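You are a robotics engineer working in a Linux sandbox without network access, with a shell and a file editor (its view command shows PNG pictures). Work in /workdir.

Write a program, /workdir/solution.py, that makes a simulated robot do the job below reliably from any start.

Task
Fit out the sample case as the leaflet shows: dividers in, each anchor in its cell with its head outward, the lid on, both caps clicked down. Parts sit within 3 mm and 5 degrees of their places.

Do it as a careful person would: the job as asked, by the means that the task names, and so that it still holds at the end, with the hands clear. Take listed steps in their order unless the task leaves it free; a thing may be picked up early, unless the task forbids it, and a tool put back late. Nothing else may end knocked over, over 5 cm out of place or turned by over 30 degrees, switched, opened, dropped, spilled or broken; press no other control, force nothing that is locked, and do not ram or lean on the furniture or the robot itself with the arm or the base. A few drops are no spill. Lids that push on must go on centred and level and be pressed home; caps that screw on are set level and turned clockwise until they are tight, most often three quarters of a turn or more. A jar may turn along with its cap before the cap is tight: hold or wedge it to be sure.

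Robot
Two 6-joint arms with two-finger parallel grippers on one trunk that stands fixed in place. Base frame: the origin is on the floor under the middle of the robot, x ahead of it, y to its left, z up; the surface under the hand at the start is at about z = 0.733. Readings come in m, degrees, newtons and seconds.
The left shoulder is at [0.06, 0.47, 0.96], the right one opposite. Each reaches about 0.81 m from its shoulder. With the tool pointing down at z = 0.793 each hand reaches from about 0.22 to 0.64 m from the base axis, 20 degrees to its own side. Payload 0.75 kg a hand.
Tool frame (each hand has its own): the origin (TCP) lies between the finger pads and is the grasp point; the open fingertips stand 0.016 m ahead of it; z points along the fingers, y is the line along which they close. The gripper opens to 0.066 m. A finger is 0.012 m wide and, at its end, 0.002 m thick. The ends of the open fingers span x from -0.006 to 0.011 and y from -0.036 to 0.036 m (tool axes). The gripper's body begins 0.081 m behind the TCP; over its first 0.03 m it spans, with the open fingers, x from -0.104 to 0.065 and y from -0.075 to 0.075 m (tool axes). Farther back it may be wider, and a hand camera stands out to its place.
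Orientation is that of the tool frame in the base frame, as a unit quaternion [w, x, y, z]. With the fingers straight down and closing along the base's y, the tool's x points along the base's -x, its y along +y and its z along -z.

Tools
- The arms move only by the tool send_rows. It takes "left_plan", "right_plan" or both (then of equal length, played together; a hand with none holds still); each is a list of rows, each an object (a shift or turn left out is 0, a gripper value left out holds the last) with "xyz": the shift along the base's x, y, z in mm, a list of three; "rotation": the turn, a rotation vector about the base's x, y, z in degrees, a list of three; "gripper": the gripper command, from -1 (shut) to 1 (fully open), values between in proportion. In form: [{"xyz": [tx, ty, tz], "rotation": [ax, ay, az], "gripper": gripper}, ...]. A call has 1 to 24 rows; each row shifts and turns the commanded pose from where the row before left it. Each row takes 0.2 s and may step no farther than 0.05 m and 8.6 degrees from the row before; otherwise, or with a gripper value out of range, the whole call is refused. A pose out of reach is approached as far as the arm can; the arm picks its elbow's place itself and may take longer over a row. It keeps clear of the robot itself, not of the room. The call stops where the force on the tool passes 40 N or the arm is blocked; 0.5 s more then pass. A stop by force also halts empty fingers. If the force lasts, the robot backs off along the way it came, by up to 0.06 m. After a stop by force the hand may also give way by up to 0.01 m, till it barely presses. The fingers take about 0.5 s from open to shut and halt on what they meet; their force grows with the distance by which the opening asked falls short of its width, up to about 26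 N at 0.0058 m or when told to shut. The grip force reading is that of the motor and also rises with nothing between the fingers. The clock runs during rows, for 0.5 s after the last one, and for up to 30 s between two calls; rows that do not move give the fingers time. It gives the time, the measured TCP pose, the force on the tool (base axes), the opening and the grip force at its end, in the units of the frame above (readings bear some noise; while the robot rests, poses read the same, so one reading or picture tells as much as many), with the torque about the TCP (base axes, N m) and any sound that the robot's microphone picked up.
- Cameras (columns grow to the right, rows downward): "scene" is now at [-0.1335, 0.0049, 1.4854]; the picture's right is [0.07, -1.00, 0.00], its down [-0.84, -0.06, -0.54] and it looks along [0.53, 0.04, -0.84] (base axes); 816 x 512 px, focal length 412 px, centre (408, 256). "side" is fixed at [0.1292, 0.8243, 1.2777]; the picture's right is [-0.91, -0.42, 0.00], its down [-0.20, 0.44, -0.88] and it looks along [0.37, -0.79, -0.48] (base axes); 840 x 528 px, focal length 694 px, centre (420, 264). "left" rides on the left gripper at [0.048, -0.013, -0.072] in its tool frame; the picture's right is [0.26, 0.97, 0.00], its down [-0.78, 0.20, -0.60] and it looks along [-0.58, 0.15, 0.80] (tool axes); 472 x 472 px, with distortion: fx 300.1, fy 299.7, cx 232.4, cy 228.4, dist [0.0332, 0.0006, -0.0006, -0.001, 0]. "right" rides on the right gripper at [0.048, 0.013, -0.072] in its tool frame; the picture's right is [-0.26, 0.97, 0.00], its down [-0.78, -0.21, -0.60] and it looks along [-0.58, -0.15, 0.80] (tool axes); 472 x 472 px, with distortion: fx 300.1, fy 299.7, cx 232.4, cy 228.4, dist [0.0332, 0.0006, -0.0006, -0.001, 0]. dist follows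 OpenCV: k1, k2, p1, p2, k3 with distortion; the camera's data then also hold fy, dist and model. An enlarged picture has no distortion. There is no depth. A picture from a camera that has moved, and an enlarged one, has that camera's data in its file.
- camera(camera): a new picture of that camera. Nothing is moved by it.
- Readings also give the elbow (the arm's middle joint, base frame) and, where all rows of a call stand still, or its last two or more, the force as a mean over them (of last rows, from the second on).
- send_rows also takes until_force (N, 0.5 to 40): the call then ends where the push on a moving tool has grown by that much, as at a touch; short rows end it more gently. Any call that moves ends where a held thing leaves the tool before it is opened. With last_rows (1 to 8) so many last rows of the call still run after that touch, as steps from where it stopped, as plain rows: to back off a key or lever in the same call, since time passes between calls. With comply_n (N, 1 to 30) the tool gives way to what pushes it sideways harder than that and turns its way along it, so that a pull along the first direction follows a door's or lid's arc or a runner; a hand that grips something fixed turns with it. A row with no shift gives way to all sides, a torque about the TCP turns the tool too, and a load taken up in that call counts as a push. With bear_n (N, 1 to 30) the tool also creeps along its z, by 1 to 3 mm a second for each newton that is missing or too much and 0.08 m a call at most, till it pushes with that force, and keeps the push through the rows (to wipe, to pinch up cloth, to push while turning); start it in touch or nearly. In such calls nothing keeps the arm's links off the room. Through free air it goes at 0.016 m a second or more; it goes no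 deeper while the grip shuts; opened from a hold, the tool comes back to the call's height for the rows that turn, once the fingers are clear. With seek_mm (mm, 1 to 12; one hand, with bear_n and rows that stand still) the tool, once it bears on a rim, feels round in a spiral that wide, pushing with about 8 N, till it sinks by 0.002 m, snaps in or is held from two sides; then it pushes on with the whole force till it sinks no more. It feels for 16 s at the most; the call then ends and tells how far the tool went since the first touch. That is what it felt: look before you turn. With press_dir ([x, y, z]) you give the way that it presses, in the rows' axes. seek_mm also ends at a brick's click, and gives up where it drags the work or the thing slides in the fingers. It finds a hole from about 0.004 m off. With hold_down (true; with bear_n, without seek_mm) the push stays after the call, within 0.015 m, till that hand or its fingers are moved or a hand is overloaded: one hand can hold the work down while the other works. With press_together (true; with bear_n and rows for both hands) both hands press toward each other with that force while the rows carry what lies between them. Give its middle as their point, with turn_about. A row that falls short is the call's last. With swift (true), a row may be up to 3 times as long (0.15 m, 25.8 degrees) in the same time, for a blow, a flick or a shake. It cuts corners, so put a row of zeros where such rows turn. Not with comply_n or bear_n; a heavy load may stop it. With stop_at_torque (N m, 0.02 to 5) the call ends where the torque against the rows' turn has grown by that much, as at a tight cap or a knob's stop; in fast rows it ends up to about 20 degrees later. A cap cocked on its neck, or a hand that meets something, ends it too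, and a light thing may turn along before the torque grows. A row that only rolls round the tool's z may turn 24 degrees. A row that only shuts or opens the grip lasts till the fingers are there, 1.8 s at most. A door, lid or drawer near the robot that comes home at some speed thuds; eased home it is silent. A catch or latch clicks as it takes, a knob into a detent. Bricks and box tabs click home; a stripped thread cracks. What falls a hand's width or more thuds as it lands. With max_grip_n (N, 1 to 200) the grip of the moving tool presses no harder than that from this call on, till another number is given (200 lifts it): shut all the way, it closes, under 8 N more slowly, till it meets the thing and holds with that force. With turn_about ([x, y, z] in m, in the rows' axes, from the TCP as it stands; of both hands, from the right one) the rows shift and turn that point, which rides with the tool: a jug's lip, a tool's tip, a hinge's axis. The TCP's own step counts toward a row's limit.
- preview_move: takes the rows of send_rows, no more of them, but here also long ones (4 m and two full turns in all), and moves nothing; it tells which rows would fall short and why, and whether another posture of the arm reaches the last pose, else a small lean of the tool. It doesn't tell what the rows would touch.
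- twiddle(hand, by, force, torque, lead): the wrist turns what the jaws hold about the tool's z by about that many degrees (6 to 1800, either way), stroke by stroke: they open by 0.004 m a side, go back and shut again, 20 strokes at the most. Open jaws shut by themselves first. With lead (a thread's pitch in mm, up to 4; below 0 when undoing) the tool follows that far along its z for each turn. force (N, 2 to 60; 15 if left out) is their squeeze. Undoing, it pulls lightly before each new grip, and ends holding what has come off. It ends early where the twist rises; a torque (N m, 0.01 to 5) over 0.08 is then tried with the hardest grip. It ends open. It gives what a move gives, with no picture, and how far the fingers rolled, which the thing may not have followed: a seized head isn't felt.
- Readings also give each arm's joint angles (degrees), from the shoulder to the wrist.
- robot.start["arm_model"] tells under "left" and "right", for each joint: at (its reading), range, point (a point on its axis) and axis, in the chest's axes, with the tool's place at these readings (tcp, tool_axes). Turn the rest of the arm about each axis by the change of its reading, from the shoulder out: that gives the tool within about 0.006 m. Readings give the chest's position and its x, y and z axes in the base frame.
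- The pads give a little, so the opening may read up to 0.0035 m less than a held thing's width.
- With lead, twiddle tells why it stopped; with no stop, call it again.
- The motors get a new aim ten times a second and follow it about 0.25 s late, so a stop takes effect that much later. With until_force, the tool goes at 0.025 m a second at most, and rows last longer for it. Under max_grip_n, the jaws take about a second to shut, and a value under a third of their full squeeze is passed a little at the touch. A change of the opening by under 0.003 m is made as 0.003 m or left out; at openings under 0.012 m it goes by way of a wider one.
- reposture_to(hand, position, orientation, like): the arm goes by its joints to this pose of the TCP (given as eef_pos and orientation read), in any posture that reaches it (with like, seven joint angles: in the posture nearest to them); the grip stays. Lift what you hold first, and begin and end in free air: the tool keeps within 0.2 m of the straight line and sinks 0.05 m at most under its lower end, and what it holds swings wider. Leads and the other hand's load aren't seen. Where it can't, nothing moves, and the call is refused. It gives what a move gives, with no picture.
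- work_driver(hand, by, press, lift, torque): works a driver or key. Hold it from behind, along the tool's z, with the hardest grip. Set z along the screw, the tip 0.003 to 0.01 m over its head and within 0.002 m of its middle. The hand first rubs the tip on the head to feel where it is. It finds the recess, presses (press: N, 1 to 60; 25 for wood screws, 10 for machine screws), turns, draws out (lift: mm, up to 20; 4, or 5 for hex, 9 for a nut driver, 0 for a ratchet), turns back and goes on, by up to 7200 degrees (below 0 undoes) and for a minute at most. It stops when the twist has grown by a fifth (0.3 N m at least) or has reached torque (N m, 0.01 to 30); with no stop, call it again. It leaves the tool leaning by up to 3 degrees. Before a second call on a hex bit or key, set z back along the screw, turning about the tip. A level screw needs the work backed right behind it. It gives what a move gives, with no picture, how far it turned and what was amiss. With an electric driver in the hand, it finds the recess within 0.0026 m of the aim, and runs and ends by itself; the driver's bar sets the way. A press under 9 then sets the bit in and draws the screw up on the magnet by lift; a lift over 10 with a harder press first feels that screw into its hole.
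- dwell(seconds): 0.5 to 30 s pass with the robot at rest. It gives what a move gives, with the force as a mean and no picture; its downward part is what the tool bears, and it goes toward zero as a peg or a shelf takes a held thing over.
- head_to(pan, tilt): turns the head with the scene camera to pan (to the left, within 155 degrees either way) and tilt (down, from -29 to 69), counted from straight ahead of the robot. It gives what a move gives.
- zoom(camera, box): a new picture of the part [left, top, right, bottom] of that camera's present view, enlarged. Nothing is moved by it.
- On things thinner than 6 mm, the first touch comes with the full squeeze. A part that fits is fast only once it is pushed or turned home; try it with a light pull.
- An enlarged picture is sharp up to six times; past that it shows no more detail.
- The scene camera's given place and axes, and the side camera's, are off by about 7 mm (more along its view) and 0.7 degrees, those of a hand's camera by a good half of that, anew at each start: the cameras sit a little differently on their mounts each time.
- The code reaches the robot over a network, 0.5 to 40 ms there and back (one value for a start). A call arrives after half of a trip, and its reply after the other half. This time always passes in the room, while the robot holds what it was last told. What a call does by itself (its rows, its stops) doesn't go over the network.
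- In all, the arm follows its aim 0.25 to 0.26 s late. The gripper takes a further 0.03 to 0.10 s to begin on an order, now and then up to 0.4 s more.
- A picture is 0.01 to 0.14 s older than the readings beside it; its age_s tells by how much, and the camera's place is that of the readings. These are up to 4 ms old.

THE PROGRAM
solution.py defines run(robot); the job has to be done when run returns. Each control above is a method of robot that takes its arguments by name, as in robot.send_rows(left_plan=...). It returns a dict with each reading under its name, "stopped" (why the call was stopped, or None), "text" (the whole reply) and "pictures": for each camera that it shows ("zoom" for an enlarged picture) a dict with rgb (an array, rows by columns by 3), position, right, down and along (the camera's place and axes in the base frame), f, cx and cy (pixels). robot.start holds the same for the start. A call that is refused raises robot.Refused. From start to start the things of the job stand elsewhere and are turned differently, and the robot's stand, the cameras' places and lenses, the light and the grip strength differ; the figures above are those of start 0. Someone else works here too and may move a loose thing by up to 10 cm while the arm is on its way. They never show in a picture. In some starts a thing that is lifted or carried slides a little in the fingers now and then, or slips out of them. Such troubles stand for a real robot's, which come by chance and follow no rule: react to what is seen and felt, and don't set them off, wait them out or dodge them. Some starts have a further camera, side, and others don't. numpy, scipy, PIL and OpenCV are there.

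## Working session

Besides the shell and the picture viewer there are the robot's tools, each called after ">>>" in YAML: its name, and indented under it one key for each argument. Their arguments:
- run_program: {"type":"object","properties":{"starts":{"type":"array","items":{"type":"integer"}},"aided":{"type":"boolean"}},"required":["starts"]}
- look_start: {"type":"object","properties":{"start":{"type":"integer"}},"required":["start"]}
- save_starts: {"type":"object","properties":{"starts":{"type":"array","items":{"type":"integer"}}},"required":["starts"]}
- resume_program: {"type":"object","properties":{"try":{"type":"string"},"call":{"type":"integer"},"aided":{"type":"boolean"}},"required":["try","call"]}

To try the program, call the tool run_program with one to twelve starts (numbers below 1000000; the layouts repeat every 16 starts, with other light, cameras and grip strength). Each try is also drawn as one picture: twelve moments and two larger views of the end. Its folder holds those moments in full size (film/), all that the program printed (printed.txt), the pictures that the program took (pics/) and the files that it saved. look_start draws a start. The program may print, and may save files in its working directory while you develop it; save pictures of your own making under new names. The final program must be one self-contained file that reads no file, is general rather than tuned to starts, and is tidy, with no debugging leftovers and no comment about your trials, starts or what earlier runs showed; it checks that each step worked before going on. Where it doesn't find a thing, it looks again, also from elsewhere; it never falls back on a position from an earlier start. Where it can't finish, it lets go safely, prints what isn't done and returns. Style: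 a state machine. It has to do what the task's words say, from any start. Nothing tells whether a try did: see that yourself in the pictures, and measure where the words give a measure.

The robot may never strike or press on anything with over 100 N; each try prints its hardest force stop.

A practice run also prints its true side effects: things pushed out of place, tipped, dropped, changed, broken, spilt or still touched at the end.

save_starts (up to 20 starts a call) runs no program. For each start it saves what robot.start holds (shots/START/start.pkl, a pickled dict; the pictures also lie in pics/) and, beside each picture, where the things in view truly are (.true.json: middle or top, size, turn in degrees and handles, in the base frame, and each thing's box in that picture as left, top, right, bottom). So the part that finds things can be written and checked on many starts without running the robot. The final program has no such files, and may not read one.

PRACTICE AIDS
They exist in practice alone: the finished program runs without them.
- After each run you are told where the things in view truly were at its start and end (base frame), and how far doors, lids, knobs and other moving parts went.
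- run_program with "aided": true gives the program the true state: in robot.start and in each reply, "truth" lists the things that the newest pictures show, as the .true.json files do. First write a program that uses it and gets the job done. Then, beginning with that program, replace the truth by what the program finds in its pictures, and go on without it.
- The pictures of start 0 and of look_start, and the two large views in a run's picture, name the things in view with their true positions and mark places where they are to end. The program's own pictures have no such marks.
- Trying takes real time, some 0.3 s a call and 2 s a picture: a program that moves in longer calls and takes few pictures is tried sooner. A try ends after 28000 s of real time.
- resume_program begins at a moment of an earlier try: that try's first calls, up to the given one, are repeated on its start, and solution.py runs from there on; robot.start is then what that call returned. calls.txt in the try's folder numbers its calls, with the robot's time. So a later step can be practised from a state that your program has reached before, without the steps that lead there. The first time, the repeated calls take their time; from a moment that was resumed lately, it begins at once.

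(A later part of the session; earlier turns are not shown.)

```bash
cd /workdir && cat src/70_parts.py
```

```text
# ---------------------------------------------------------------------------------------------- parts

HALF_TURN = turn(z=np.pi)
QUARTER_TURNS = [turn(z=k * np.pi / 2) for k in range(4)]
SLIDES = [spread(x=-5), spread(x=5)]
CELL_LEANS = (0, -9, 9, -17, 17, -24, 24, -32)  # degrees by which a hand may lean along a cell
ANY_COLOUR = range(WOOD, PAPER)

Grasp = collections.namedtuple("Grasp", "pose width gap cost")
Grasp.__doc__ = "The hand's pose in a part's frame, the part's width there, the opening to come with, and a handicap."


def pinch(point, yaw, lean=0, depth=3.0):
    """The hand's pose with its fingertips a little past a point, leaning about the line along which it closes.

    The angles are in degrees.
    """
    return shift(*point) @ downward(yaw * DEG, lean * DEG) @ shift(z=depth) @ inverse(PINCH)


def perches_on(heights, half_length):
    """The steps that lift each end of a part by one of the heights."""
    return [spread(z=(a + b) / 2, ry=(a - b) / (2 * half_length) / DEG) for a in heights for b in heights]


class Part(Body):
    """A thing on the table. Its pose counts only while it is found, and so is the thing that it lies in.

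    pattern, height and turns tell how to search an overview for it, and lies how it may rest on a spot found so.
    seats are the poses in the case in which it is where it belongs; entry is the height over a seat at which it
    begins to go in, and slack how far the fingers open to leave it there.
    play is how far a look may correct its pose, and twist how far it may have rolled between the fingers.
    strays are the ways in which it may have shifted unseen, and perches those in which it may have stuck over its seat.
    """

    pattern, height, turns, lies = None, 0, 36, [np.eye(4)]
    seats, symmetries, entry, slack = [], [np.eye(4)], 0, 14
    play, twist, strays, perches = spread(0.5, 0.5, rz=0.5), spread(), SLIDES, []

    def __init__(self, name, shape):
        super().__init__(name, shape)
        self.found = False
        self.bounds = Shape([(UNKNOWN, box(*zip(shape.low, shape.high)))]).wireframe(15)

    def known(self):
        return all(frame.found for frame in self.lineage() if isinstance(frame, Part))

    def middle(self):
        return apply(self.world(), (self.shape.low + self.shape.high) / 2)

    def corners(self, margin=0.0):
        return apply(self.world(), box(*zip(self.shape.low - margin, self.shape.high + margin)))

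    def ends(self):
        """The points of the part that must be right when it goes into its seat."""
        return np.array([[self.shape.low[0], 0, 0], [self.shape.high[0], 0, 0]])

    def miss(self, seat):
        """How far the ends of a part that lies in the case are from their places in a seat."""
        return min((apply(self.pose, self.ends()) - apply(seat @ symmetry, self.ends())
                    for symmetry in self.symmetries), key=norm)

    def in_case(self):
        return isinstance(self.parent, Case) and self.found

    def sits_in(self, seat):
        return self.in_case() and np.abs(self.miss(seat)).max() < 2.6

    def seated(self):
        return any(self.sits_in(seat) for seat in self.seats)

    def stance(self):
        """The frame in which its grasps are given."""
        return self.world()

    def grasps(self, final):
        """The ways to take it: for putting it into its seat if final, else for setting it down elsewhere."""
        return []

    def suits(self, plan):
        """Whether a plan still holds after a closer look."""
        return True

    def hand_at(self, grasp):
        return self.stance() @ grasp.pose

    def hand_for(self, target, hand, final):
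        """Where a hand that holds the part has to go so that the part comes to a target."""
        return target @ inverse(self.world()) @ hand


class Leaflet(Part):
    pattern = [(ANY_COLOUR, [patch(222, 40)])]
    lies = [turn(z=k * np.pi / 2) @ shift(x=-40) for k in (-1, 1)]


class Case(Part):
    pattern, height, lies = [((FELT,), [patch(CASE_X - 14, CASE_Y - 14)])], 21, QUARTER_TURNS

    def grasps(self, final):
        spots = [((x, k * (CASE_Y - WALL / 2)), 0) for x in (-80, -50, -20, 20, 50, 80) for k in (-1, 1)]
        spots += [((k * (CASE_X - WALL / 2), y), 90) for y in (-66, -38, 38, 66) for k in (-1, 1)]
        return [Grasp(pinch((*point, RIM - depth), yaw + flip, lean), WALL, gap, abs(lean) / 100 + cost)
                for point, yaw in spots for flip in (0, 180) for lean in (0, -12, 12, -25, 25, -38)
                for depth, gap, cost in ((15, 26, 0), (5, 18, 1.5))]

    @staticmethod
    def viewpoints():
        """The poses of an open hand in which its camera looks into all the cells."""
        return [Grasp(side @ shift(55 - 5.5 * lean, 0, 290) @ downward(0, lean * DEG), 0, FULL_GAP, abs(lean) / 100)
                for side in (np.eye(4), HALF_TURN) for lean in (0, 10, -10, -20)]

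    @staticmethod
    def distances(points):
        """How far points of the case's frame lie outside its outline, seen from above."""
        sizes = np.abs(points[..., :2])
        return np.minimum(*[np.linalg.norm(np.maximum(sizes - half, 0), axis=-1)
                            for half in ([CASE_X, CASE_Y], [PIN_X + 9, 12])])


class Rack(Part):
    pattern = [((RED,), [patch(CROSS_HALF, 9, y=-52)]), ((WHITE,), [patch(LONG_HALF, 48, y=13)])]
    height, lies = 22, QUARTER_TURNS


class Divider(Part):
    symmetries, entry = [np.eye(4), HALF_TURN], RIM - FLOOR
    play = spread(0.5, 0.1, rx=0.3, rz=0.05)

    def __init__(self, rack, slot):
        self.cross = slot == 0
        if self.cross:
            super().__init__("cross divider", divider_shape(RED, CROSS_HALF, GROOVES, True))
            self.seats = [shift(z=FLOOR) @ turn(z=np.pi / 2)]
        else:
            super().__init__(f"long divider {slot}", divider_shape(WHITE, LONG_HALF, (0.0,), False))
            self.seats = [shift(y=y, z=FLOOR) for y in GROOVES]
        self.pose, self.parent, self.found = shift(y=RACK_PITCH * (slot - 2), z=RACK_FLOOR), rack, True
        self.perches = perches_on((0, 8, 16, 24, 30), self.shape.high[0])

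    def grasps(self, final):
        return [Grasp(pinch((x, 0, DIVIDER_HEIGHT - 11), yaw, lean), 3, 17, abs(lean) / 60 + abs(x) / 100)
                for x in ((0, -36, 36) if self.cross else (-20, 20, -40, 40))
                for yaw in (0, 180) for lean in (0, -10, 10, -20, 20, -30)]


class Anchor(Part):
    height, turns = 10, 24
    entry, slack = RIM - FLOOR, 3.2
    perches = [spread(y=y, z=z, ry=k * z) for y in (-4, 4) for z, k in ((0, 0), (10, -1), (10, 1))]

    # The rolls, in degrees, in which it is sought. It is set aside with the first and seated with the last:
    # a hook that lies flat would roll away at the least jolt, so it gets its heavy side turned down.
    ROLLS = {"eye": (0, -60, 60, 0), "hook": (-55, 0, -180, -125, -90)}

    FLAT = 30  # the roll from one flat of the washer's rim, on which it can rest, to the next
    HEAD = box(range(24, 49), range(-13, 14), [0])  # the points at which the kinds differ

    def __init__(self, metal, head):
        super().__init__(f"{METAL_NAME[metal]} {head} anchor", anchor_shape(metal, head))
        self.metal, self.pattern = metal, [((metal,), [patch(46, 4.5)])]
        self.round, self.lopsided, rolls = head not in self.ROLLS, head == "hook", self.ROLLS.get(head, [0])
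        self.play, self.twist = spread(0.5, 0.5, rx=0 if self.round else 1, rz=0.5), spread(rx=4 * self.lopsided)
        self.strays = SLIDES + [spread(y=y, rx=0 if self.round else -5 * y) for y in (-5, 5)]
        self.washer = WASHER_AT[head]
        self.waist = min(0, self.washer - 21)  # where it is best taken
        self.lies = [side @ lying_anchor(head, roll)
                     for roll in dict.fromkeys(rolls) for side in (np.eye(4), HALF_TURN)]
        outward = turn(z=np.pi * (CELL_X[metal] < 0))
        self.seats = [shift(CELL_X[metal], CELL_Y[head], FLOOR) @ outward @ lying_anchor(head, rolls[-1])]

    def sits_in(self, seat):
        return self.in_case() and np.all(np.abs(self.miss(seat)) < [9, 13, 5])

    def off_centre(self):
        """How far it lies from the middle of its cell: toward its head, and across the case."""
        return self.miss(self.seats[0]).mean(axis=0)[:2] * [np.sign(CELL_X[self.metal]), 1]

    def stance(self):
        return self.world() @ turn(x=-roll_of(self.world()))

    def to_roll(self, target):
        """By how many degrees it is to be rolled on its way to a target, so that it lands there without rolling."""
        angle = 0 if self.round else wrap(roll_of(target) - roll_of(self.world())) / DEG
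        return angle if self.lopsided else self.FLAT * round(angle / self.FLAT)

    def suits(self, plan):
        tilt = np.arctan2(plan.grasp.pose[1, 2], -plan.grasp.pose[2, 2]) / DEG
        return not (plan.final and self.lopsided) or abs(tilt + self.to_roll(plan.target)) < 9

    def grasps(self, final):
        """The hand may be tilted about the anchor's axis: to get at it, or to roll it on the way."""
        to_roll = self.to_roll((self.seats if final else self.lies)[0])
        if not final:
            tilts = range(-40, 41, 10) if self.round else range(-45, 46, 5)
            ways = (0, -20, self.washer - 16 - self.waist), range(-54, 37, 6), tilts
        elif self.round:
            ways = [0], CELL_LEANS, (0, -self.FLAT, self.FLAT)
        else:
            ways = [0], CELL_LEANS, [np.clip(-to_roll, -37, 37)] if abs(to_roll) < 41 else []
        return [Grasp(turn(x=tilt * DEG) @ pinch((self.waist + x, 0, 0), yaw, lean, 3.5 - abs(tilt) / 30),
                      2 * SLEEVE_RADIUS, 30 - abs(tilt) / 4,
                      abs(lean) / 100 + max(abs(tilt), abs(tilt + to_roll)) / 30 + abs(x) / 60)
                for yaw, x, lean, tilt in itertools.product((0, 180), *ways)]

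    @staticmethod
    def touches(x, gap):
        """The ways to set the fingertips, that far apart, astride its sleeve."""
        height = np.sqrt(SLEEVE_RADIUS ** 2 - gap ** 2 / 4)
        return [Grasp(pinch((x, 0, height + 5 * np.sin(abs(lean) * DEG)), yaw, lean, 0), 0, gap, abs(lean) / 40)
                for yaw in (0, 180) for lean in CELL_LEANS]

    def hand_for(self, target, hand, final):
        """The anchor is rolled on from its target as far as it takes to spare the hand a needless or a great tilt.

        A round one has to come down on a flat. A hook will roll back by itself, so it is shifted as well.
        """
        grasp = inverse(self.world()) @ hand
        tilt = wrap(roll_of(target) - np.arctan2(-grasp[1, 2], -grasp[2, 2]))
        limit = 0 if final or self.round else 30 * DEG
        roll = np.clip(tilt, -limit, limit) - tilt
        if self.round and not final:
            roll = self.FLAT * DEG * round(roll / DEG / self.FLAT)
        way = np.cross(target[:3, 0], UP) * np.clip(roll * self.lies[0][2, 3], -2, 2) * self.lopsided
        return shift(*way) @ target @ turn(x=roll) @ grasp


class Lid(Part):
    pattern = [((RED,), [patch(LID_X, 2, y=k * (LID_Y - 4)) for k in (-1, 1)]
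                + [patch(2, LID_Y, x=k * (LID_X - 4)) for k in (-1, 1)])]
    height, turns = 3, 90
    pane = Shape([(UNKNOWN, box((0.5 - LID_X, LID_X - 0.5), (0.5 - LID_Y, LID_Y - 0.5), (0.5, LID_PANE - 0.1)))])
    seats, symmetries, entry, slack = [shift(z=RIM)], [np.eye(4), HALF_TURN], PIN_TOP - RIM, 18
    perches = perches_on((0, PIN_TOP - RIM), PIN_X)

    def grasps(self, final):
        ways = [(90, 2 * HANDLE_X, 32, 0), (0, 2 * HANDLE_Y, FULL_GAP, 1)]
        return [Grasp(pinch((0, 0, HANDLE_TOP - 9), yaw + flip, lean), width, gap, cost + abs(lean) / 60)
                for yaw, width, gap, cost in ways for flip in (0, 180) for lean in range(-48, 37, 6)]


class Cap(Part):
    pattern, height, turns = [((BLACK,), [lathe([(0, 8)], 2)])], 10, 1
    seats = [shift(x=k * PIN_X, z=RIM + LID_PANE) for k in (-1, 1)]
    symmetries, entry = [turn(z=yaw * DEG) for yaw in range(0, 360, 30)], PIN_TOP - RIM - LID_PANE
    play, perches = spread(0.5, 0.5), [spread(z=z) for z in (0, 5, 10)]

    def ends(self):
        return np.array([[0, 0, 0], [0, 0, 10]])

    def sits_in(self, seat):
        return self.in_case() and np.all(np.abs(self.miss(seat)) < [3.5, 3.5, 9])

    def grasps(self, final):
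        return [Grasp(pinch((0, 0, 10), yaw, lean), 2 * CAP_RADIUS, 36, abs(lean) / 50)
                for yaw in range(0, 360, 15) for lean in ((0, -12, 12, -24) if final else range(-55, 41, 5))]

    def touches(self):
        """The ways to put the fingertips on top of it."""
        return [Grasp(pinch((0, 0, CAP_HEIGHT), yaw, lean, depth=0), 0, 0, abs(lean) / 15)
                for yaw in range(0, 360, 15) for lean in (0, -10, 10, -20, 20)]
```

```bash
cd /workdir && cat src/80_bench.py
```

```text
# ---------------------------------------------------------------------------------------------- bench

TILES = [box((x, x + 390), (y, y + 440), (0, 40)) for x in (150, 500) for y in (-640, -220, 200)]
HAND_PLAY = spread(2, 2, 2, 0.6, 0.6, 0.6)
SLIPS = [spread(x=x, ry=angle) for x in (0, -11, 11) for angle in (0, -7, 7, -15, 15, -25, 25)][1:]
SEEN = 0.5  # the share of its outline by which a thing counts as seen


class Bench:
    """Knows where the things on the table are, and keeps that up to date by looking."""

    def __init__(self, link, arms):
        self.link, self.arms = link, arms
        self.leaflet, self.case = Leaflet("leaflet", leaflet_shape()), Case("case", case_shape())
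        self.rack, self.lid = Rack("rack", rack_shape()), Lid("lid", lid_shape())
        self.dividers = [Divider(self.rack, slot) for slot in range(5)]
        self.anchors = [Anchor(metal, head) for metal in CELL_X for head in CELL_Y]
        self.caps = [Cap(f"{which} cap", cap_shape()) for which in ("first", "second")]
        self.kit = [*self.dividers, *self.anchors, self.lid, *self.caps]
        self.parts = [self.leaflet, self.case, self.rack, *self.kit]
        self.table, self.levelled, self.label_seen = None, False, False
        self.link.act("head_to", pan=0, tilt=52)
        picture = self.link.picture("scene")
        self.camera = Camera("scene", picture, raised(given_pose(picture), -USUAL_TABLE_HEIGHT))
        self.platform = Body("platform", platform_shape(), inverse(given_pose(picture)), self.camera)
        View(self.camera, picture)

    def found(self):
        return [part for part in self.parts if part.known()]

    def scenery(self):
        return [part for part in self.found() if all(part is not arm.held for arm in self.arms)]

    def group(self, part):
        """A part and what lies in it."""
        return [other for other in self.parts if other is part or other.found and other.parent is part]

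    def free_seats(self, part):
        return [seat for seat in part.seats
                if not any(type(other) is type(part) and other.sits_in(seat) for other in self.kit if other is not part)]

    def bodies(self):
        return self.found() + [self.platform] + [body for arm in self.arms for body in arm.bodies]

    def close_up(self, points):
        return View(self.camera, self.link.picture("scene", self.camera.box_around(points)))

    def case_views(self, arms):
        """Close-ups of the case by the head's camera and by those of parked arms."""
        views = [self.close_up(self.case.corners(35))]
        self.follow(self.case, views[0])
        for arm in arms:
            arm.update()
            view = arm.view(apply(self.case.world(), box((-135, 135), (-100, 100), (0, 70))))
            if self.locate_hand(arm, view, 600) or self.locate_hand(arm, view, 600, lost=True):
                views.append(view)
        return views

    # Finding things

    def survey(self):
        """Looks over the whole table with the head's camera."""
        overview = Overview([self.close_up(tile) for tile in TILES], self.table)
        self.confirm([part for part in self.scenery() if part.parent is None], overview.views)
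        if not self.case.found:
            self.find(self.case, overview)
        if self.case.found and all(arm.calibrated for arm in self.arms):
            self.inspect()
        self.find_missing(overview)

    def confirm(self, parts, views):
        """Forgets the things that should be in sight and are not."""
        fits = [Fit(views, self.group(part), self.bodies(), {part: part.play * 4}, 4) for part in parts]
        for part, fit in zip(parts, fits):
            if len(fit.misfits()) > 20 and fit.share() < SEEN:
                fit.undo()
                part.found = False

    def inspect(self, closely=False):
        """Looks into the case from three sides: at its label, at what should be there, and for what has gone missing.

        Only when a hand looks in closely are things forgotten that don't show.
        """
        views = self.case_views(self.arms)
        hands = {view.camera.parent: HAND_PLAY for view in views[1:]}
        Fit(views, self.scenery(), self.bodies(), {self.case: self.case.play, **hands}, 3)
        if not any(anchor.seated() for anchor in self.anchors):
            self.read_label(views)
        for part in self.kit:
            if part.in_case():
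                fit = self.refit_in_case(part, views)
                part.found = not closely or len(fit.misfits()) < 20 or fit.share() > SEEN
        for part in self.kit:
            if not part.found:
                self.find_in_case(part, views)

    def read_label(self, views):
        """Turns the case's frame, if need be, so that the label is on its -y wall."""
        votes = 0
        for side, view in itertools.product((-1, 1), views):
            spots = apply(self.case.world(), box(range(-50, 51, 4), [side * CASE_Y], (12, 15, 22, 25)))
            local = apply(inverse(view.camera.world()), spots)
            pixels = view.pixels(local)
            seen = view.contains(pixels, 2) & (np.abs(view.cast(pixels, self.bodies())[0] - local[:, 2]) < 1)
            facing = side * unit((inverse(self.case.world()) @ view.camera.world())[:3, 3] - [0, side * CASE_Y, 0])[1]
            if seen.sum() > 30 and facing > 0.2:
                red = view.tints(view.sample(pixels[None, seen]))[0, :, :2].sum(axis=1) > 0.5
                votes += side * facing * np.clip(red.mean() / 0.25 - 1, -1, 2)
        self.label_seen = self.label_seen or abs(votes) > 0.1
        if votes > 0.1:
            for part in self.parts:
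                if part.parent is self.case:
                    part.pose = HALF_TURN @ part.pose
            self.case.pose = self.case.pose @ HALF_TURN

    def find_in_case(self, part, views):
        results = [(0.6, part.pose, part.parent, False)]
        for seat in self.free_seats(part):
            part.pose, part.parent, part.found = seat, self.case, True
            fit = self.refit_in_case(part, views)
            results.append((fit.share() * (fit.matches() > 25), part.pose, self.case, True))
        _, part.pose, part.parent, part.found = max(results, key=first)

    def refit_in_case(self, part, views):
        """Fits a part that is in the case. It is taken to rest at its seat's height unless it shows to be stuck higher."""
        last = part.pose
        if not part.seated():
            part.pose = min(part.seats, key=lambda seat: norm(part.miss(seat)))
        fit = self.refit(part, part, views, part.play * 6, [], part.strays)
        resting, part.pose = part.pose, last
        perched = self.refit(part, part, views, spread(3, 3, 4, 3, 3, 2), [], part.perches if fit.share() < 0.6 else [])
        if not part.seated() and perched.share() > max(SEEN, fit.share() + 0.1):
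            return perched
        part.pose = resting
        return fit

    def find_missing(self, overview):
        for part in (self.case, self.rack, self.lid, self.leaflet):
            if not part.found:
                self.find(part, overview)
        if not self.levelled:
            self.level(overview)
        racked = [divider for divider in self.dividers if divider.parent is self.rack and self.rack.found]
        for divider in racked:
            divider.found = True
        self.confirm(racked, overview.views)
        for metal in CELL_X:
            self.find_anchors([a for a in self.anchors if a.metal == metal and not a.found], overview)
        for cap in self.caps:
            if not cap.found:
                self.find(cap, overview)

    def level(self, overview):
        """Corrects the head camera's height and tilt so that the big things lie flat on the table."""
        free = {part: spread(20, 20, rz=2) if part.parent is None else spread(2, 0.3) for part in self.found()}
        for reach in (6, 3):
            Fit(overview.views, [part for part in self.found() if part is not self.leaflet], self.bodies(),
                {**free, self.camera: spread(3, 3, 15, 1, 1, 1)}, reach)
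        overview.layers.clear()
        self.table = overview.table = overview.find_table()
        self.levelled = True

    def try_poses(self, part, poses, views):
        """Fits a part that is not found yet from some poses. Gives the best share of its outline seen, and that pose."""
        targets, free = self.group(part), {part: spread(8, 8, rz=6)}
        if not self.levelled:
            free[self.camera] = spread(0, 0, 15)
        reaches, results = (25, 12, 4) if part.shape.high[1] > 50 else (12, 4), []
        for pose in poses:
            part.place(pose)
            fits = [Fit(views, targets, self.bodies() + targets, free, reach) for reach in reaches]
            pose, sight, eye = part.pose, part.middle() - self.camera.pose[:3, 3], self.camera.pose[2, 3]
            fits[0].undo()
            parallax = sight[:2] / sight[2] * (eye - self.camera.pose[2, 3])
            results.append((fits[-1].share(), shift(*parallax) @ pose))
        return max(results, key=first)

    def find(self, part, overview):
        """Seeks a part by its own colours, and then as anything that covers as much of the table."""
        plan = [apply(inverse(part.world()), member.corners()) * [1, 1, 0] for member in self.group(part)]
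        spots = (spot for pattern in (part.pattern, [(ANY_COLOUR, plan)])
                 for spot, _ in overview.search(pattern, part.height, self.bodies(), 3, part.turns))
        best = SEEN, part.pose, part.parent, False
        for spot in spots:
            share, pose = self.try_poses(part, [spot @ lie for lie in part.lies], overview.views)
            if part is self.rack:
                share, pose = self.try_poses(part, [pose @ shift(y=k * RACK_PITCH) for k in (-1, 0, 1)], overview.views)
            best = max(best, (share, pose, None, True), key=first)
            if share > 0.7:
                break
        _, part.pose, part.parent, part.found = best
        self.label_seen &= part is not self.case or any(anchor.seated() for anchor in self.anchors)

    def find_anchors(self, anchors, overview):
        """Finds anchors of one metal, and tells them apart by their heads."""
        if not anchors:
            return
        spots = overview.search(anchors[0].pattern, Anchor.height, self.bodies(), len(anchors) + 1, Anchor.turns)
        scores, results = np.zeros((len(spots), len(anchors))), {}
        for row, (spot, _) in enumerate(spots):
            view = overview.views[0]
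            if view.camera is self.camera:
                view = self.close_up(apply(spot, patch(60, 20)))
            for column, anchor in enumerate(anchors):
                share, anchor.pose = self.try_poses(anchor, [spot @ lie for lie in anchor.lies], [view])
                scores[row, column] = (share > 0.6) * (share - view.mismatch(anchor, Anchor.HEAD, self.bodies()))
                results[row, column] = anchor.pose, scores[row, column] > 0.3
        for row, column in zip(*linear_sum_assignment(-scores)):
            anchors[column].pose, anchors[column].found = results[row, column]

    # Looking from a hand

    def locate_hand(self, arm, view, depth=200, lost=False):
        """Fits a hand's pose to what its camera sees at about that depth. Tells whether it fitted."""
        doubt, predicted = arm.calibration.doubt(arm.drive.joints()) + lost * np.diag(3 * HAND_PLAY) ** 2, arm.hand.pose
        deviations = np.repeat([np.sqrt(np.trace(doubt[k:k + 3, k:k + 3]) / 3) for k in (0, 3)], 3)
        reach = min(25.0, 2.5 * (deviations[0] + depth * deviations[3]))
        guesses = np.random.default_rng(0).multivariate_normal(np.zeros(6), 2 * doubt, 24 if deviations[0] > 4 else 0)
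        results = []
        for guess in [np.zeros(6), *guesses]:
            arm.hand.pose = moved(predicted, guess)
            for distance in (reach, 8) if reach > 8 else (reach,):
                fit = Fit([view], self.scenery(), self.bodies(), {arm.hand: deviations}, distance)
            results.append((fit.share(), arm.hand.pose))
            if fit.share() > 0.7:
                break
        share, pose = max(results, key=first)
        arm.hand.pose = pose if share > 0.4 else predicted
        return share > 0.4

    def refit(self, part, frame, views, play, guesses, far_guesses=()):
        """Fits a part by moving a frame, from where that is and from guesses around it. Gives the best fit."""
        start, results = frame.pose, []
        for guess, enough in [(g, 0.93) for g in (spread(), *guesses)] + [(g, 0.7) for g in far_guesses]:
            if results and max(results, key=first)[0] > enough:
                break
            frame.pose = start
            frame.nudge(guess)
            for reach in (5, 3):
                fit = Fit(views, [part], self.bodies(), {frame: play}, reach)
            results.append((fit.share() - 0.01 * bool(results), frame.pose, fit))
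        _, frame.pose, fit = max(results, key=first)
        return fit

    def follow(self, part, view):
        """Refits a thing that may have shifted a little on the table, in a view of the head's camera."""
        before, results = part.pose, []
        for reach in (3, 12, 25):
            part.pose = before
            Fit([view], [part], self.bodies(), {part: spread(reach, reach, rz=reach / 3)}, reach)
            fit = Fit([view], [part], self.bodies(), {part: spread(1, 1, rz=0.3)}, 3)
            if len(fit.misfits()) < 20 or fit.share() > 0.72:
                return
            results.append((fit.share(), part.pose))
        share, part.pose = max(results, key=first)
        if share < SEEN:
            part.pose = before
            raise Setback(f"the {part.name} is not where it was")

    def look(self, arm, part=None):
        """Measures the hand, the part that it holds or is about to take, and what lies around them."""
        around = arm.hand.pose[:3, 3] if part is None else part.middle()
        at_case = part is not None and norm(around - self.case.middle()) < 170
        views = [arm.view()] + (self.case_views([other for other in self.arms if other is not arm]) if at_case else
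                                [self.close_up(apply(shift(*around[:2], 30), patch(130, 200)))])
        free = {other: other.play for other in self.scenery()}
        free.update({view.camera.parent: HAND_PLAY for view in views if view.camera is not self.camera})
        if not self.locate_hand(arm, views[0]) and part is None:
            raise Setback(f"the {arm.side} camera does not see what it should")
        if part is not None:
            if part is arm.held:
                fit = self.refit(part, arm.grip, views, spread(3, 0.4, 3, 1, 4, 0.5), SLIDES, SLIPS)
                free[arm.grip], free[part] = spread(1, 0.3, 1, 0.5, 1, 0.3), part.twist
            elif part.parent is self.case:
                fit = self.refit_in_case(part, views)
            else:
                fit = self.refit(part, part, views, part.play * 6, part.strays)
            if fit.share() < 0.4:
                raise Setback(f"the {part.name} is not where it was")
        fit = Fit(views, self.found(), self.bodies(), free, 3)
        for each in self.arms:
            if each.hand in free:
                each.seen_at(fit.covariance(each.hand) if fit.share(camera=each.camera) > 0.4 else None)
        return fit

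    def search(self, arm):
        """Looks for missing things with the camera of a hand."""
        view = arm.view()
        self.locate_hand(arm, view)
        overview = Overview([view])
        self.table = overview.table = overview.table | self.table
        self.find_missing(overview)
```

```bash
cd /workdir && cat src/60_arm.py; cat replay.py; cat ev.sh; cat dev.py
```

```text
# ----------------------------------------------------------------------------------------------- arms

PINCH = shift(5.4, 0, FINGERTIP)  # the point between the fingertips, in the tool's frame
MAX_CORRECTION = spread(2.5, 2.5, 2.5, 0.8, 0.8, 0.8)  # how far a hand may be from where its calibration puts it
FIRST_GAIN = 0.9  # the share of a miss that is made up for while the commanded pose is known only roughly


class Setback(Exception):
    """A step has not worked out."""


class Link:
    """The robot's controls, its latest readings, and how many caps it has heard click home and not pop off."""

    def __init__(self, robot):
        self.robot, self.readings, self.clicks = robot, robot.start, 0

    def act(self, control, **arguments):
        try:
            self.readings = getattr(self.robot, control)(**arguments)
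        except self.robot.Refused as refusal:
            raise Setback(f"{control} was refused: {refusal}") from refusal
        heard = str(self.readings.get("heard"))
        self.clicks += heard.count("snap") + heard.count("click") - heard.count("pop")
        return self.readings

    def picture(self, camera, part=None):
        """A picture without distortion of a camera's whole view, or of a part of it."""
        height, width = self.robot.start["pictures"][camera]["rgb"].shape[:2]
        return self.robot.zoom(camera=camera, box=part or [0, 0, width, height])["pictures"]["zoom"]


class Drive:
    """Takes an arm's joints to given angles in spite of their sag and friction."""

    FRICTION = np.array([0.23, 0.71, 0.41, 0.07, 0.06, 0.30]) * DEG
    STIFFNESS = np.array([43, 265, 227, 10, 37, 10]) * 1000  # N mm per radian

    def __init__(self, link, side):
        self.link, self.side, self.chain = link, side, Chain(link.robot.start, side)
        self.command, self.gain = self.command_for(self.joints()), FIRST_GAIN

    def reading(self, name):
        return np.array(self.link.readings[f"{self.side}_{name}"])

    def pose(self):
        return pose_of(self.reading("eef_pos") * 1000,
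                       Rotation.from_quat(np.roll(self.reading("orientation"), -1)).as_matrix())

    def joints(self):
        return self.chain.refine(self.pose(), self.reading("joint angles")[JOINTS] * DEG)

    def command_for(self, joints, heading=0.0):
        """The pose to ask for so that the joints, coming along with the given signs, stop at these angles."""
        pose, rates = self.chain.forward(joints)
        hand = WRIST_BEHIND * np.cross(rates[3:].T, pose[:3, 2])[:, 2] / 300
        wrist = rates[2] / 300 - hand
        sag = [0, 0.833 * wrist[1] - 0.342 * wrist[2] + 0.103 * hand[1] - 0.175,
               0.601 * wrist[2] + 0.442 * hand[2] + 0.06, 0.74 * hand[3], 0, 0]
        return self.chain.forward(joints + np.array(sag) * DEG + heading * self.FRICTION)[0]

    def rows_to(self, command):
        step, self.command = difference(command, self.command), command
        count = int(max(norm(step[:3]) / 48, norm(step[3:]) / (8.4 * DEG))) + 1
        return [{"xyz": (step[:3] / count).tolist(), "rotation": (step[3:] / count / DEG).tolist()}
                for _ in range(count)]

    def rows_along(self, path):
        reached, heading, rows = self.joints(), np.zeros(6), []
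        for joints in path:
            moving = np.abs(joints - reached) > 0.03 * DEG
            heading, reached = np.where(moving, np.sign(joints - reached), heading), np.where(moving, joints, reached)
            rows += self.rows_to(self.command_for(joints, heading))
        return rows

    def send(self, rows, **options):
        """Plays the rows. Where they end early, the commanded pose is known only roughly afterwards."""
        for first in range(0, len(rows), 24):
            reply = self.link.act("send_rows", **{f"{self.side}_plan": rows[first:first + 24]}, **options)
            reason = reply["stopped"] or ("out of reach" if "out of reach" in reply["text"] else None)
            if reason:
                self.command, self.gain = self.pose(), FIRST_GAIN
                raise Setback(f"the {self.side} arm stopped: {reason}")

    def trim(self, wanted):
        """Learns from the miss at the end of a move through free air."""
        miss = difference(self.pose(), self.chain.forward(wanted)[0])
        limit = spread(16, 16, 16, 3, 3, 3) * self.gain ** 2
        self.command = moved(self.command, np.clip(miss * self.gain, -limit, limit))
        self.gain = max(0.25, self.gain * 0.7)


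class Arm:
    """An arm with its hand and camera, steered in the table's frame."""

    def __init__(self, link, side):
        self.link, self.side, self.sign = link, side, 1 if side == "left" else -1
        self.drive = Drive(link, side)
        self.calibration, self.correction = Calibration(self.drive.chain), np.zeros(6)
        self.hand, self.forearm = Body("hand", palm_shape()), Body("forearm", forearm_shape())
        self.fingers = [Body("finger", finger_shape(k, UNKNOWN, 1.0), parent=self.hand) for k in (-1, 1)]
        self.bodies = [self.hand, self.forearm] + self.fingers
        picture = link.picture(side)
        self.camera = Camera(side, picture, inverse(self.drive.pose()) @ given_pose(picture), self.hand)
        self.plan, self.grip, self.calibrated = None, Frame(PINCH, self.hand), False
        self.update()

    @property
    def chain(self):
        return self.calibration.chain

    @property
    def gap(self):
        return float(self.drive.reading("finger_gap")) * 1000

    @property
    def held(self):
        return self.plan.part if self.plan else None

    def feels(self, width):
        """Whether the shut fingers have stopped on something that wide."""
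        return max(0.8, width - 4.5) < self.gap < width + 2

    def pinches(self):
        return self.gap > 0.8 and self.drive.reading("finger_force") > 5

    def update(self):
        self.hand.pose = moved(self.chain.forward(self.drive.joints())[0], self.correction)
        for k, finger in zip((-1, 1), self.fingers):
            finger.pose = shift(y=k * self.gap / 2)
        wrist = wrist_of(self.hand.pose)
        back = unit(self.drive.reading("elbow") * 1000 - USUAL_TABLE_HEIGHT * UP - wrist)
        self.forearm.pose = shift(*wrist) @ turn(z=bearing(back)) @ turn(y=-np.arcsin(back[2]))

    def seen_at(self, covariance):
        """Takes over the hand's pose as just fitted, as far as the joints' readings allow.

        With a covariance, in the hand's axes, the pose is trusted enough to learn from it.
        """
        joints, axes = self.drive.joints(), block_diag(self.hand.pose[:3, :3], self.hand.pose[:3, :3])
        if covariance is not None:
            self.calibration.learn(joints, self.hand.pose, axes @ covariance @ axes.T)
        miss, grip = difference(self.hand.pose, self.chain.forward(joints)[0]), self.grip.world()
        self.correction = miss / max(1, np.abs(miss / MAX_CORRECTION).max())
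        self.update()
        self.grip.place(grip, self.hand)

    def view(self, points=None):
        """The whole view of the hand's camera, or a close-up of some points."""
        part = None if points is None else self.camera.box_around(points)
        return View(self.camera, self.link.picture(self.side, part))

    def within_reach(self, pose):
        """The pose, drawn toward the shoulder if the arm would have to stretch out for it."""
        inward = unit((self.chain.shoulder - wrist_of(pose)) * [1, 1, 0])
        return shift(*inward * max(0, self.chain.stretch(pose) - 594)) @ pose

    def path(self, goals, pace, start=None):
        """Joint angles, one set for each row, on straight lines through the goals, slowing down at each."""
        path = [self.drive.joints() if start is None else self.chain.solve(start)]
        for goal in (moved(goal, -self.correction) for goal in goals):
            first, last = path[-1], self.chain.solve(goal)
            origin = self.chain.forward(first)[0]
            way = difference(goal, origin)
            count = int(max(norm(way[:3]) / pace, max(norm(way[3:]), abs(last - first)[5]) / (5.5 * DEG))) + 2
            for share in (1 - np.cos(np.pi * np.arange(1, count) / count)) / 2:
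                joints = first + (last - first) * share
                pose = pose_of(origin[:3, 3] + way[:3] * share, self.chain.forward(joints)[0][:3, :3])
                path.append(self.chain.solve(pose) if self.chain.stretch(pose) < 595 else joints)
            path.append(last)
        return path[1:]

    def level_stops(self, start, end, depth=2):
        """Waypoints between two poses, with which a leaning hand does not tip its load as it turns."""
        axes = self.chain.forward((self.chain.solve(start) + self.chain.solve(end)) / 2)[0][:3, :3]
        tip = np.cross(axes @ unit(start[2, :3] + end[2, :3]), UP)
        middle = self.within_reach(pose_of((start + end)[:3, 3] / 2, rotation(unit(tip) * np.arcsin(norm(tip))) @ axes))
        if not depth or norm(tip) < 0.1 or self.chain.strain(middle) > 1.5:
            return []
        return [*self.level_stops(start, middle, depth - 1), middle, *self.level_stops(middle, end, depth - 1)]

    def go(self, *goals, gap=None, pace=28, free=True):
        """Moves the hand through the goals, by about pace mm a row. free tells that it will touch nothing."""
        path = self.path(goals, pace)
        rows = self.drive.rows_along(path) + [{}, {}]
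        if gap is not None:
            rows[0]["gripper"] = 2 * gap / FULL_GAP - 1
        self.play(rows)
        if free:
            self.drive.trim(path[-1])

    def is_at(self, goal, points, tolerance):
        """Whether points of the hand's frame are within the tolerance (level, upright) of their places at the goal."""
        miss = apply(self.hand.pose, points) - apply(goal, points)
        return np.linalg.norm(miss[:, :2], axis=1).max() < tolerance[0] and np.abs(miss[:, 2]).max() < tolerance[1]

    def settle(self, goal, points, tolerance):
        """Goes to a goal nearby, with a few more tries if the readings show a miss."""
        for _ in range(4):
            self.go(goal, pace=6)
            if self.is_at(goal, points, tolerance):
                return
        if not self.is_at(goal, [PINCH[:3, 3]], np.add(tolerance, 5)):
            raise Setback(f"the {self.side} hand is held back")

    def press(self, force):
        """Presses straight down with the fingertips, by about force N, and eases off."""
        joints = self.drive.joints()
        pose, rates = self.drive.chain.forward(joints)
        give = rates.T @ np.r_[-UP, np.cross(pose[:3, :3] @ PINCH[:3, 3], -UP)] / Drive.STIFFNESS
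        forces = np.linspace(0, force, int(force / 2.5) + 2)
        for stroke, heading in ((forces, np.sign(give)), (forces[::-2], 0.0), ([0], 0.0)):
            self.play([row for step in stroke
                       for row in self.drive.rows_to(self.drive.command_for(joints + give * step, heading))] + [{}])

    def dipped(self, joints, depth):
        """The joint angles after the shoulder alone has lowered the hand by that much."""
        return joints - np.eye(6)[1] * depth / self.chain.forward(joints)[1][2, 1]

    def stroke(self, depth, way):
        """Dips the fingertips and sweeps them along a short level way.

        The shoulder alone dips and the wrist alone sweeps, so the other joints' friction does not spoil the way.
        """
        start = self.drive.joints()
        pose, rates = self.chain.forward(start)
        sweep = np.r_[0, 0, 0, np.linalg.solve(rates[3:, 3:], np.cross(pose[:3, 2], way) / (WRIST_BEHIND + FINGERTIP))]
        down = self.dipped(start, depth)
        self.play(self.drive.rows_along([*np.linspace(start, down, 5), down, *np.linspace(down, down + sweep, 6)]))

    def ease_off(self):
        """Lifts the fingertips slowly off what they have stroked."""
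        pressing, clear = (self.dipped(self.drive.joints(), depth) for depth in (2, -7))
        self.play(self.drive.rows_along([pressing, *np.linspace(pressing, clear, 17)]) + [{}, {}])

    def hold(self, plan):
        """From now on the plan's part moves with the hand, by way of the grip, in which it may slide."""
        self.plan, self.grip.pose = plan, PINCH
        plan.part.place(plan.part.world(), self.grip)

    def rise(self, height):
        goal = self.within_reach(raised(self.hand.pose, height))
        self.go(goal, pace=8, free=False)
        shortfall = goal[2, 3] - self.hand.pose[2, 3]
        if shortfall > (height - 3 if self.held else height / 2):
            raise Setback(f"the {self.side} hand does not come free")
        if abs(shortfall) > 4:
            self.drive.gain = FIRST_GAIN

    def set_gap(self, gap):
        self.play([{"gripper": min(2 * gap / FULL_GAP - 1, 1)}, {}])

    def play(self, rows, **options):
        try:
            self.drive.send(rows, **options)
        finally:
            self.update()

    def park_pose(self):
        """Out of the way, with the camera looking across the table between the open fingers."""
        return shift(290, self.sign * 520, 300) @ downward(self.sign * 108 * DEG)

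    def find_camera(self, views):
        """Measures where the camera sits on the hand, from how it sees the fingers before different backgrounds."""
        fingers = [Body("finger", finger_shape(k, BLACK), shift(y=k * self.gap / 2), self.hand) for k in (-1, 1)]
        given, results = self.camera.pose, []
        for offset in sorted(itertools.product((0, -11, 11, -22, 22), (0, -11, 11, -22, 22), (0, -14, 14)), key=norm):
            self.camera.pose = given @ shift(*offset)
            Fit(views, fingers, fingers, {self.camera: spread(8, 8, 8)}, 12)
            fit = Fit(views, fingers, fingers, {self.camera: spread(3, 3, 3, 0.17, 0.17, 0.17)}, 4)
            results.append((fit.share(), self.camera.pose))
            if fit.share() > 0.65:
                break
        share, self.camera.pose = max(results, key=first)
        if share < 0.25:
            self.camera.pose = given
            raise Setback(f"the {self.side} camera does not see the fingers")


"""Replay(run).at(i): bench as it was before the look whose last picture is log entry i"""
from core import *; import core, data, pickle, copy
exec(open('/workdir/dev.py').read().split('def tpose')[0]); exec('def frames_of' + open('/workdir/dev.py').read().split('def frames_of')[1].split('def snap')[0])
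class Replay:
    class Refused(Exception): pass
    def __init__(s, run):
        s.log, P = data.load(run); s.P = {o['i']: o for o in P}; s.start = dict(s.log[0][2]); s.start['pictures'] = {c: dict(p, rgb=np.zeros(p['shape'])) for c, p in s.start['pictures'].items()}
        s.snaps = {i: o['snap'][-1] for i, (n, k, o) in enumerate(s.log) if 'snap' in o}; s.i = 0
        s.link = Link(s); s.b = b = Bench(s.link, [Arm(s.link, k) for k in ('left', 'right')])
    def head_to(s, **k): return s.start
    def zoom(s, camera, box):
        s.i = min(i for i in s.P if i > s.i and s.P[i]['cam'] == camera); return dict(pictures={'zoom': data.pic(s.P[s.i])})
    def at(s, i):
        s.i = i = max(k for k in s.snaps if k < i); S = s.snaps[i]; F = frames_of(s.b); s.link.readings = s.P[min(k for k in s.P if k > i)]['last']
        for n, (pose, par, found, tint) in S['frames'].items(): F[n].pose, F[n].parent, F[n].found, F[n].last_tint, F[n].first_tint = pose, F.get(par), found, tint, tint
        for a in s.b.arms:
            c = a.calibration; c.errors, c.covariance, a.correction, h = S['arms'][a.side]; a.plan = Plan(a, F[h], None, None, True) if h else None; a.calibrated = True; c.chain = c.given.adjusted(c.errors); c.sightings = []
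        s.b.table = S['table']; w = S['what']; s.what = w
        if w[0] == 'look': s.arm, s.part = s.b.arms[w[1] == 'right'], F.get(w[2])
        return s.b
    def look(s, i): s.at(i); return s.b.look(s.arm, s.part, *s.what[3], **s.what[4])
#!/bin/bash
# ev.sh RUN [pattern]: event lines of all starts
for d in /workdir/runs/$1*; do echo "== $(basename $d)"; grep -E "${2:-Setback|Giving|Not done|CRASH|Error|RESULT|STOPPED|END}" $d/printed.txt | cut -c1-${3:-190}; done

# ------------------------------------------------------------------------------- development only
import pickle as _pk, time as _time, traceback as _tb, sys as _sys
np.set_printoptions(precision=2, suppress=True, linewidth=220)
U = spread(1, 1, 1, 1, 1, 1)
class Log:
    def __init__(s, robot):
        s.r = robot; s.log = [('start', {}, s.strip(robot.start))]; s.start = robot.start; s.Refused = robot.Refused; s.last = robot.start; s.tag = ''; s.truth = {}; s.note(robot.start)
    def note(s, r):
        T = r.get('truth') or []
        for t in T:
            if 'white' not in t['name']: s.truth[t['name']] = t
        s.whites = [t for t in T if 'white' in t['name']] or getattr(s, 'whites', [])
    def strip(s, r):
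        o = {k: v for k, v in r.items() if k != 'pictures'}
        o['pictures'] = {c: {**{k: v for k, v in p.items() if k != 'rgb'}, 'shape': p['rgb'].shape} for c, p in r.get('pictures', {}).items()}
        return o
    def __getattr__(s, n):
        def f(**k):
            t = _time.time()
            r = getattr(s.r, n)(**k)
            o = s.strip(r); o['wall'] = _time.time() - t; o['tag'] = s.tag
            s.log.append((n, k, o))
            if 'left_eef_pos' in r: s.last = r
            if r.get('pictures'): s.note(r)
            for l in r['text'].split('\n'):
                if 'sound' in l.lower() or 'heard' in l.lower(): say('   SOUND', l)
            if r.get('stopped'): say('   STOPPED', r['stopped'])
            return r
        return f
    def save(s): _pk.dump(s.log, open('log.pkl', 'wb'))
def say(*a): print('%4d %4.0f' % (len(RB.log) - 1, RB.last['time']), *a)
def overlay(fit, name):
    ims = []
    for view in dict.fromkeys(o.view for o in fit.outlines):
        im = np.uint8(np.clip(view.rgb[..., ::-1] * 1.25, 0, 255)).copy()
        for o in fit.outlines:
            if o.view is view:
                for p, m in zip(view.project(apply(o.body.world(), o.points)), o.misfit):
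                    cv2.circle(im, (int(p[0] * 8), int(p[1] * 8)), 6, (0, 255, 0) if abs(m) < 1.5 else (255, 0, 255), -1, cv2.LINE_AA, 3)
        ims.append(cv2.copyMakeBorder(im, 0, 512 - len(im), 0, 0, cv2.BORDER_CONSTANT))
    if ims: cv2.imwrite('o%04d%s.jpg' % (len(RB.log) - 1, name), np.hstack(ims), [cv2.IMWRITE_JPEG_QUALITY, 80])
def tpose(t): return shift(*np.array(t['centre']) * 1000) @ turn(z=t['yaw'] * DEG)
def hook(cls, name, after=None, before=None):
    real = getattr(cls, name)
    def f(self, *a, **k):
        if before: before(self, *a, **k)
        r = real(self, *a, **k)
        if after: after(self, r, *a, **k)
        return r
    setattr(cls, name, f)
def compare(bench):
    if not RB.truth: return
    P = [(a, RB.truth[a.name]) for a in bench.anchors if a.found and a.name in RB.truth]
    A = np.array([a.world()[:2, 3] for a, t in P]) @ [1, 1j]; B = np.array([t['centre'][:2] for a, t in P]) @ [1000, 1000j]
    r = np.sum((A - A.mean()) * np.conj(B - B.mean())); r /= abs(r)
    say('vs truth: mm', np.abs(A - A.mean() - (B - B.mean()) * r).round(1), 'deg', np.array([wrap(yaw_of(a.world()) - np.angle(r) - t['yaw'] * DEG) / DEG for a, t in P]).round(0))
_real_run = globals().get('run')
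def run(robot):
    global RB
    RB = Log(robot); t = _time.time(); c = _time.process_time()
    try: (globals().get('main') or _real_run)(RB)
    except Exception: print('CRASH'); _tb.print_exc(file=_sys.stdout)
    say('END wall %.0f cpu %.0f' % (_time.time() - t, _time.process_time() - c))
    RB.save(); print('\n' * 3 + ' ' * 2500)
def frames_of(b):
    F = {p.name: p for p in b.parts}; F['scene'] = b.camera; F['platform'] = b.platform
    for a in b.arms: F.update({a.side + k: getattr(a, k) for k in ('hand', 'forearm', 'camera', 'grip')}); F.update({a.side + 'f%d' % i: f for i, f in enumerate(a.fingers)})
    return F
def snap(b, *what):
    F = frames_of(b); N = {id(f): n for n, f in F.items()}
    RB.log[-1][2].setdefault('snap', []).append(dict(what=what, frames={n: (f.pose, N.get(id(f.parent)), getattr(f, 'found', None), getattr(f, "last_tint", None)) for n, f in F.items()},
        arms={a.side: (a.calibration.errors, a.calibration.covariance, a.correction, N.get(id(a.held))) for a in b.arms}, table=b.table))
hook(Bench, 'look', before=lambda s, arm, part=None, *a, **k: snap(s, 'look', arm.side, part and part.name, a, k))
```

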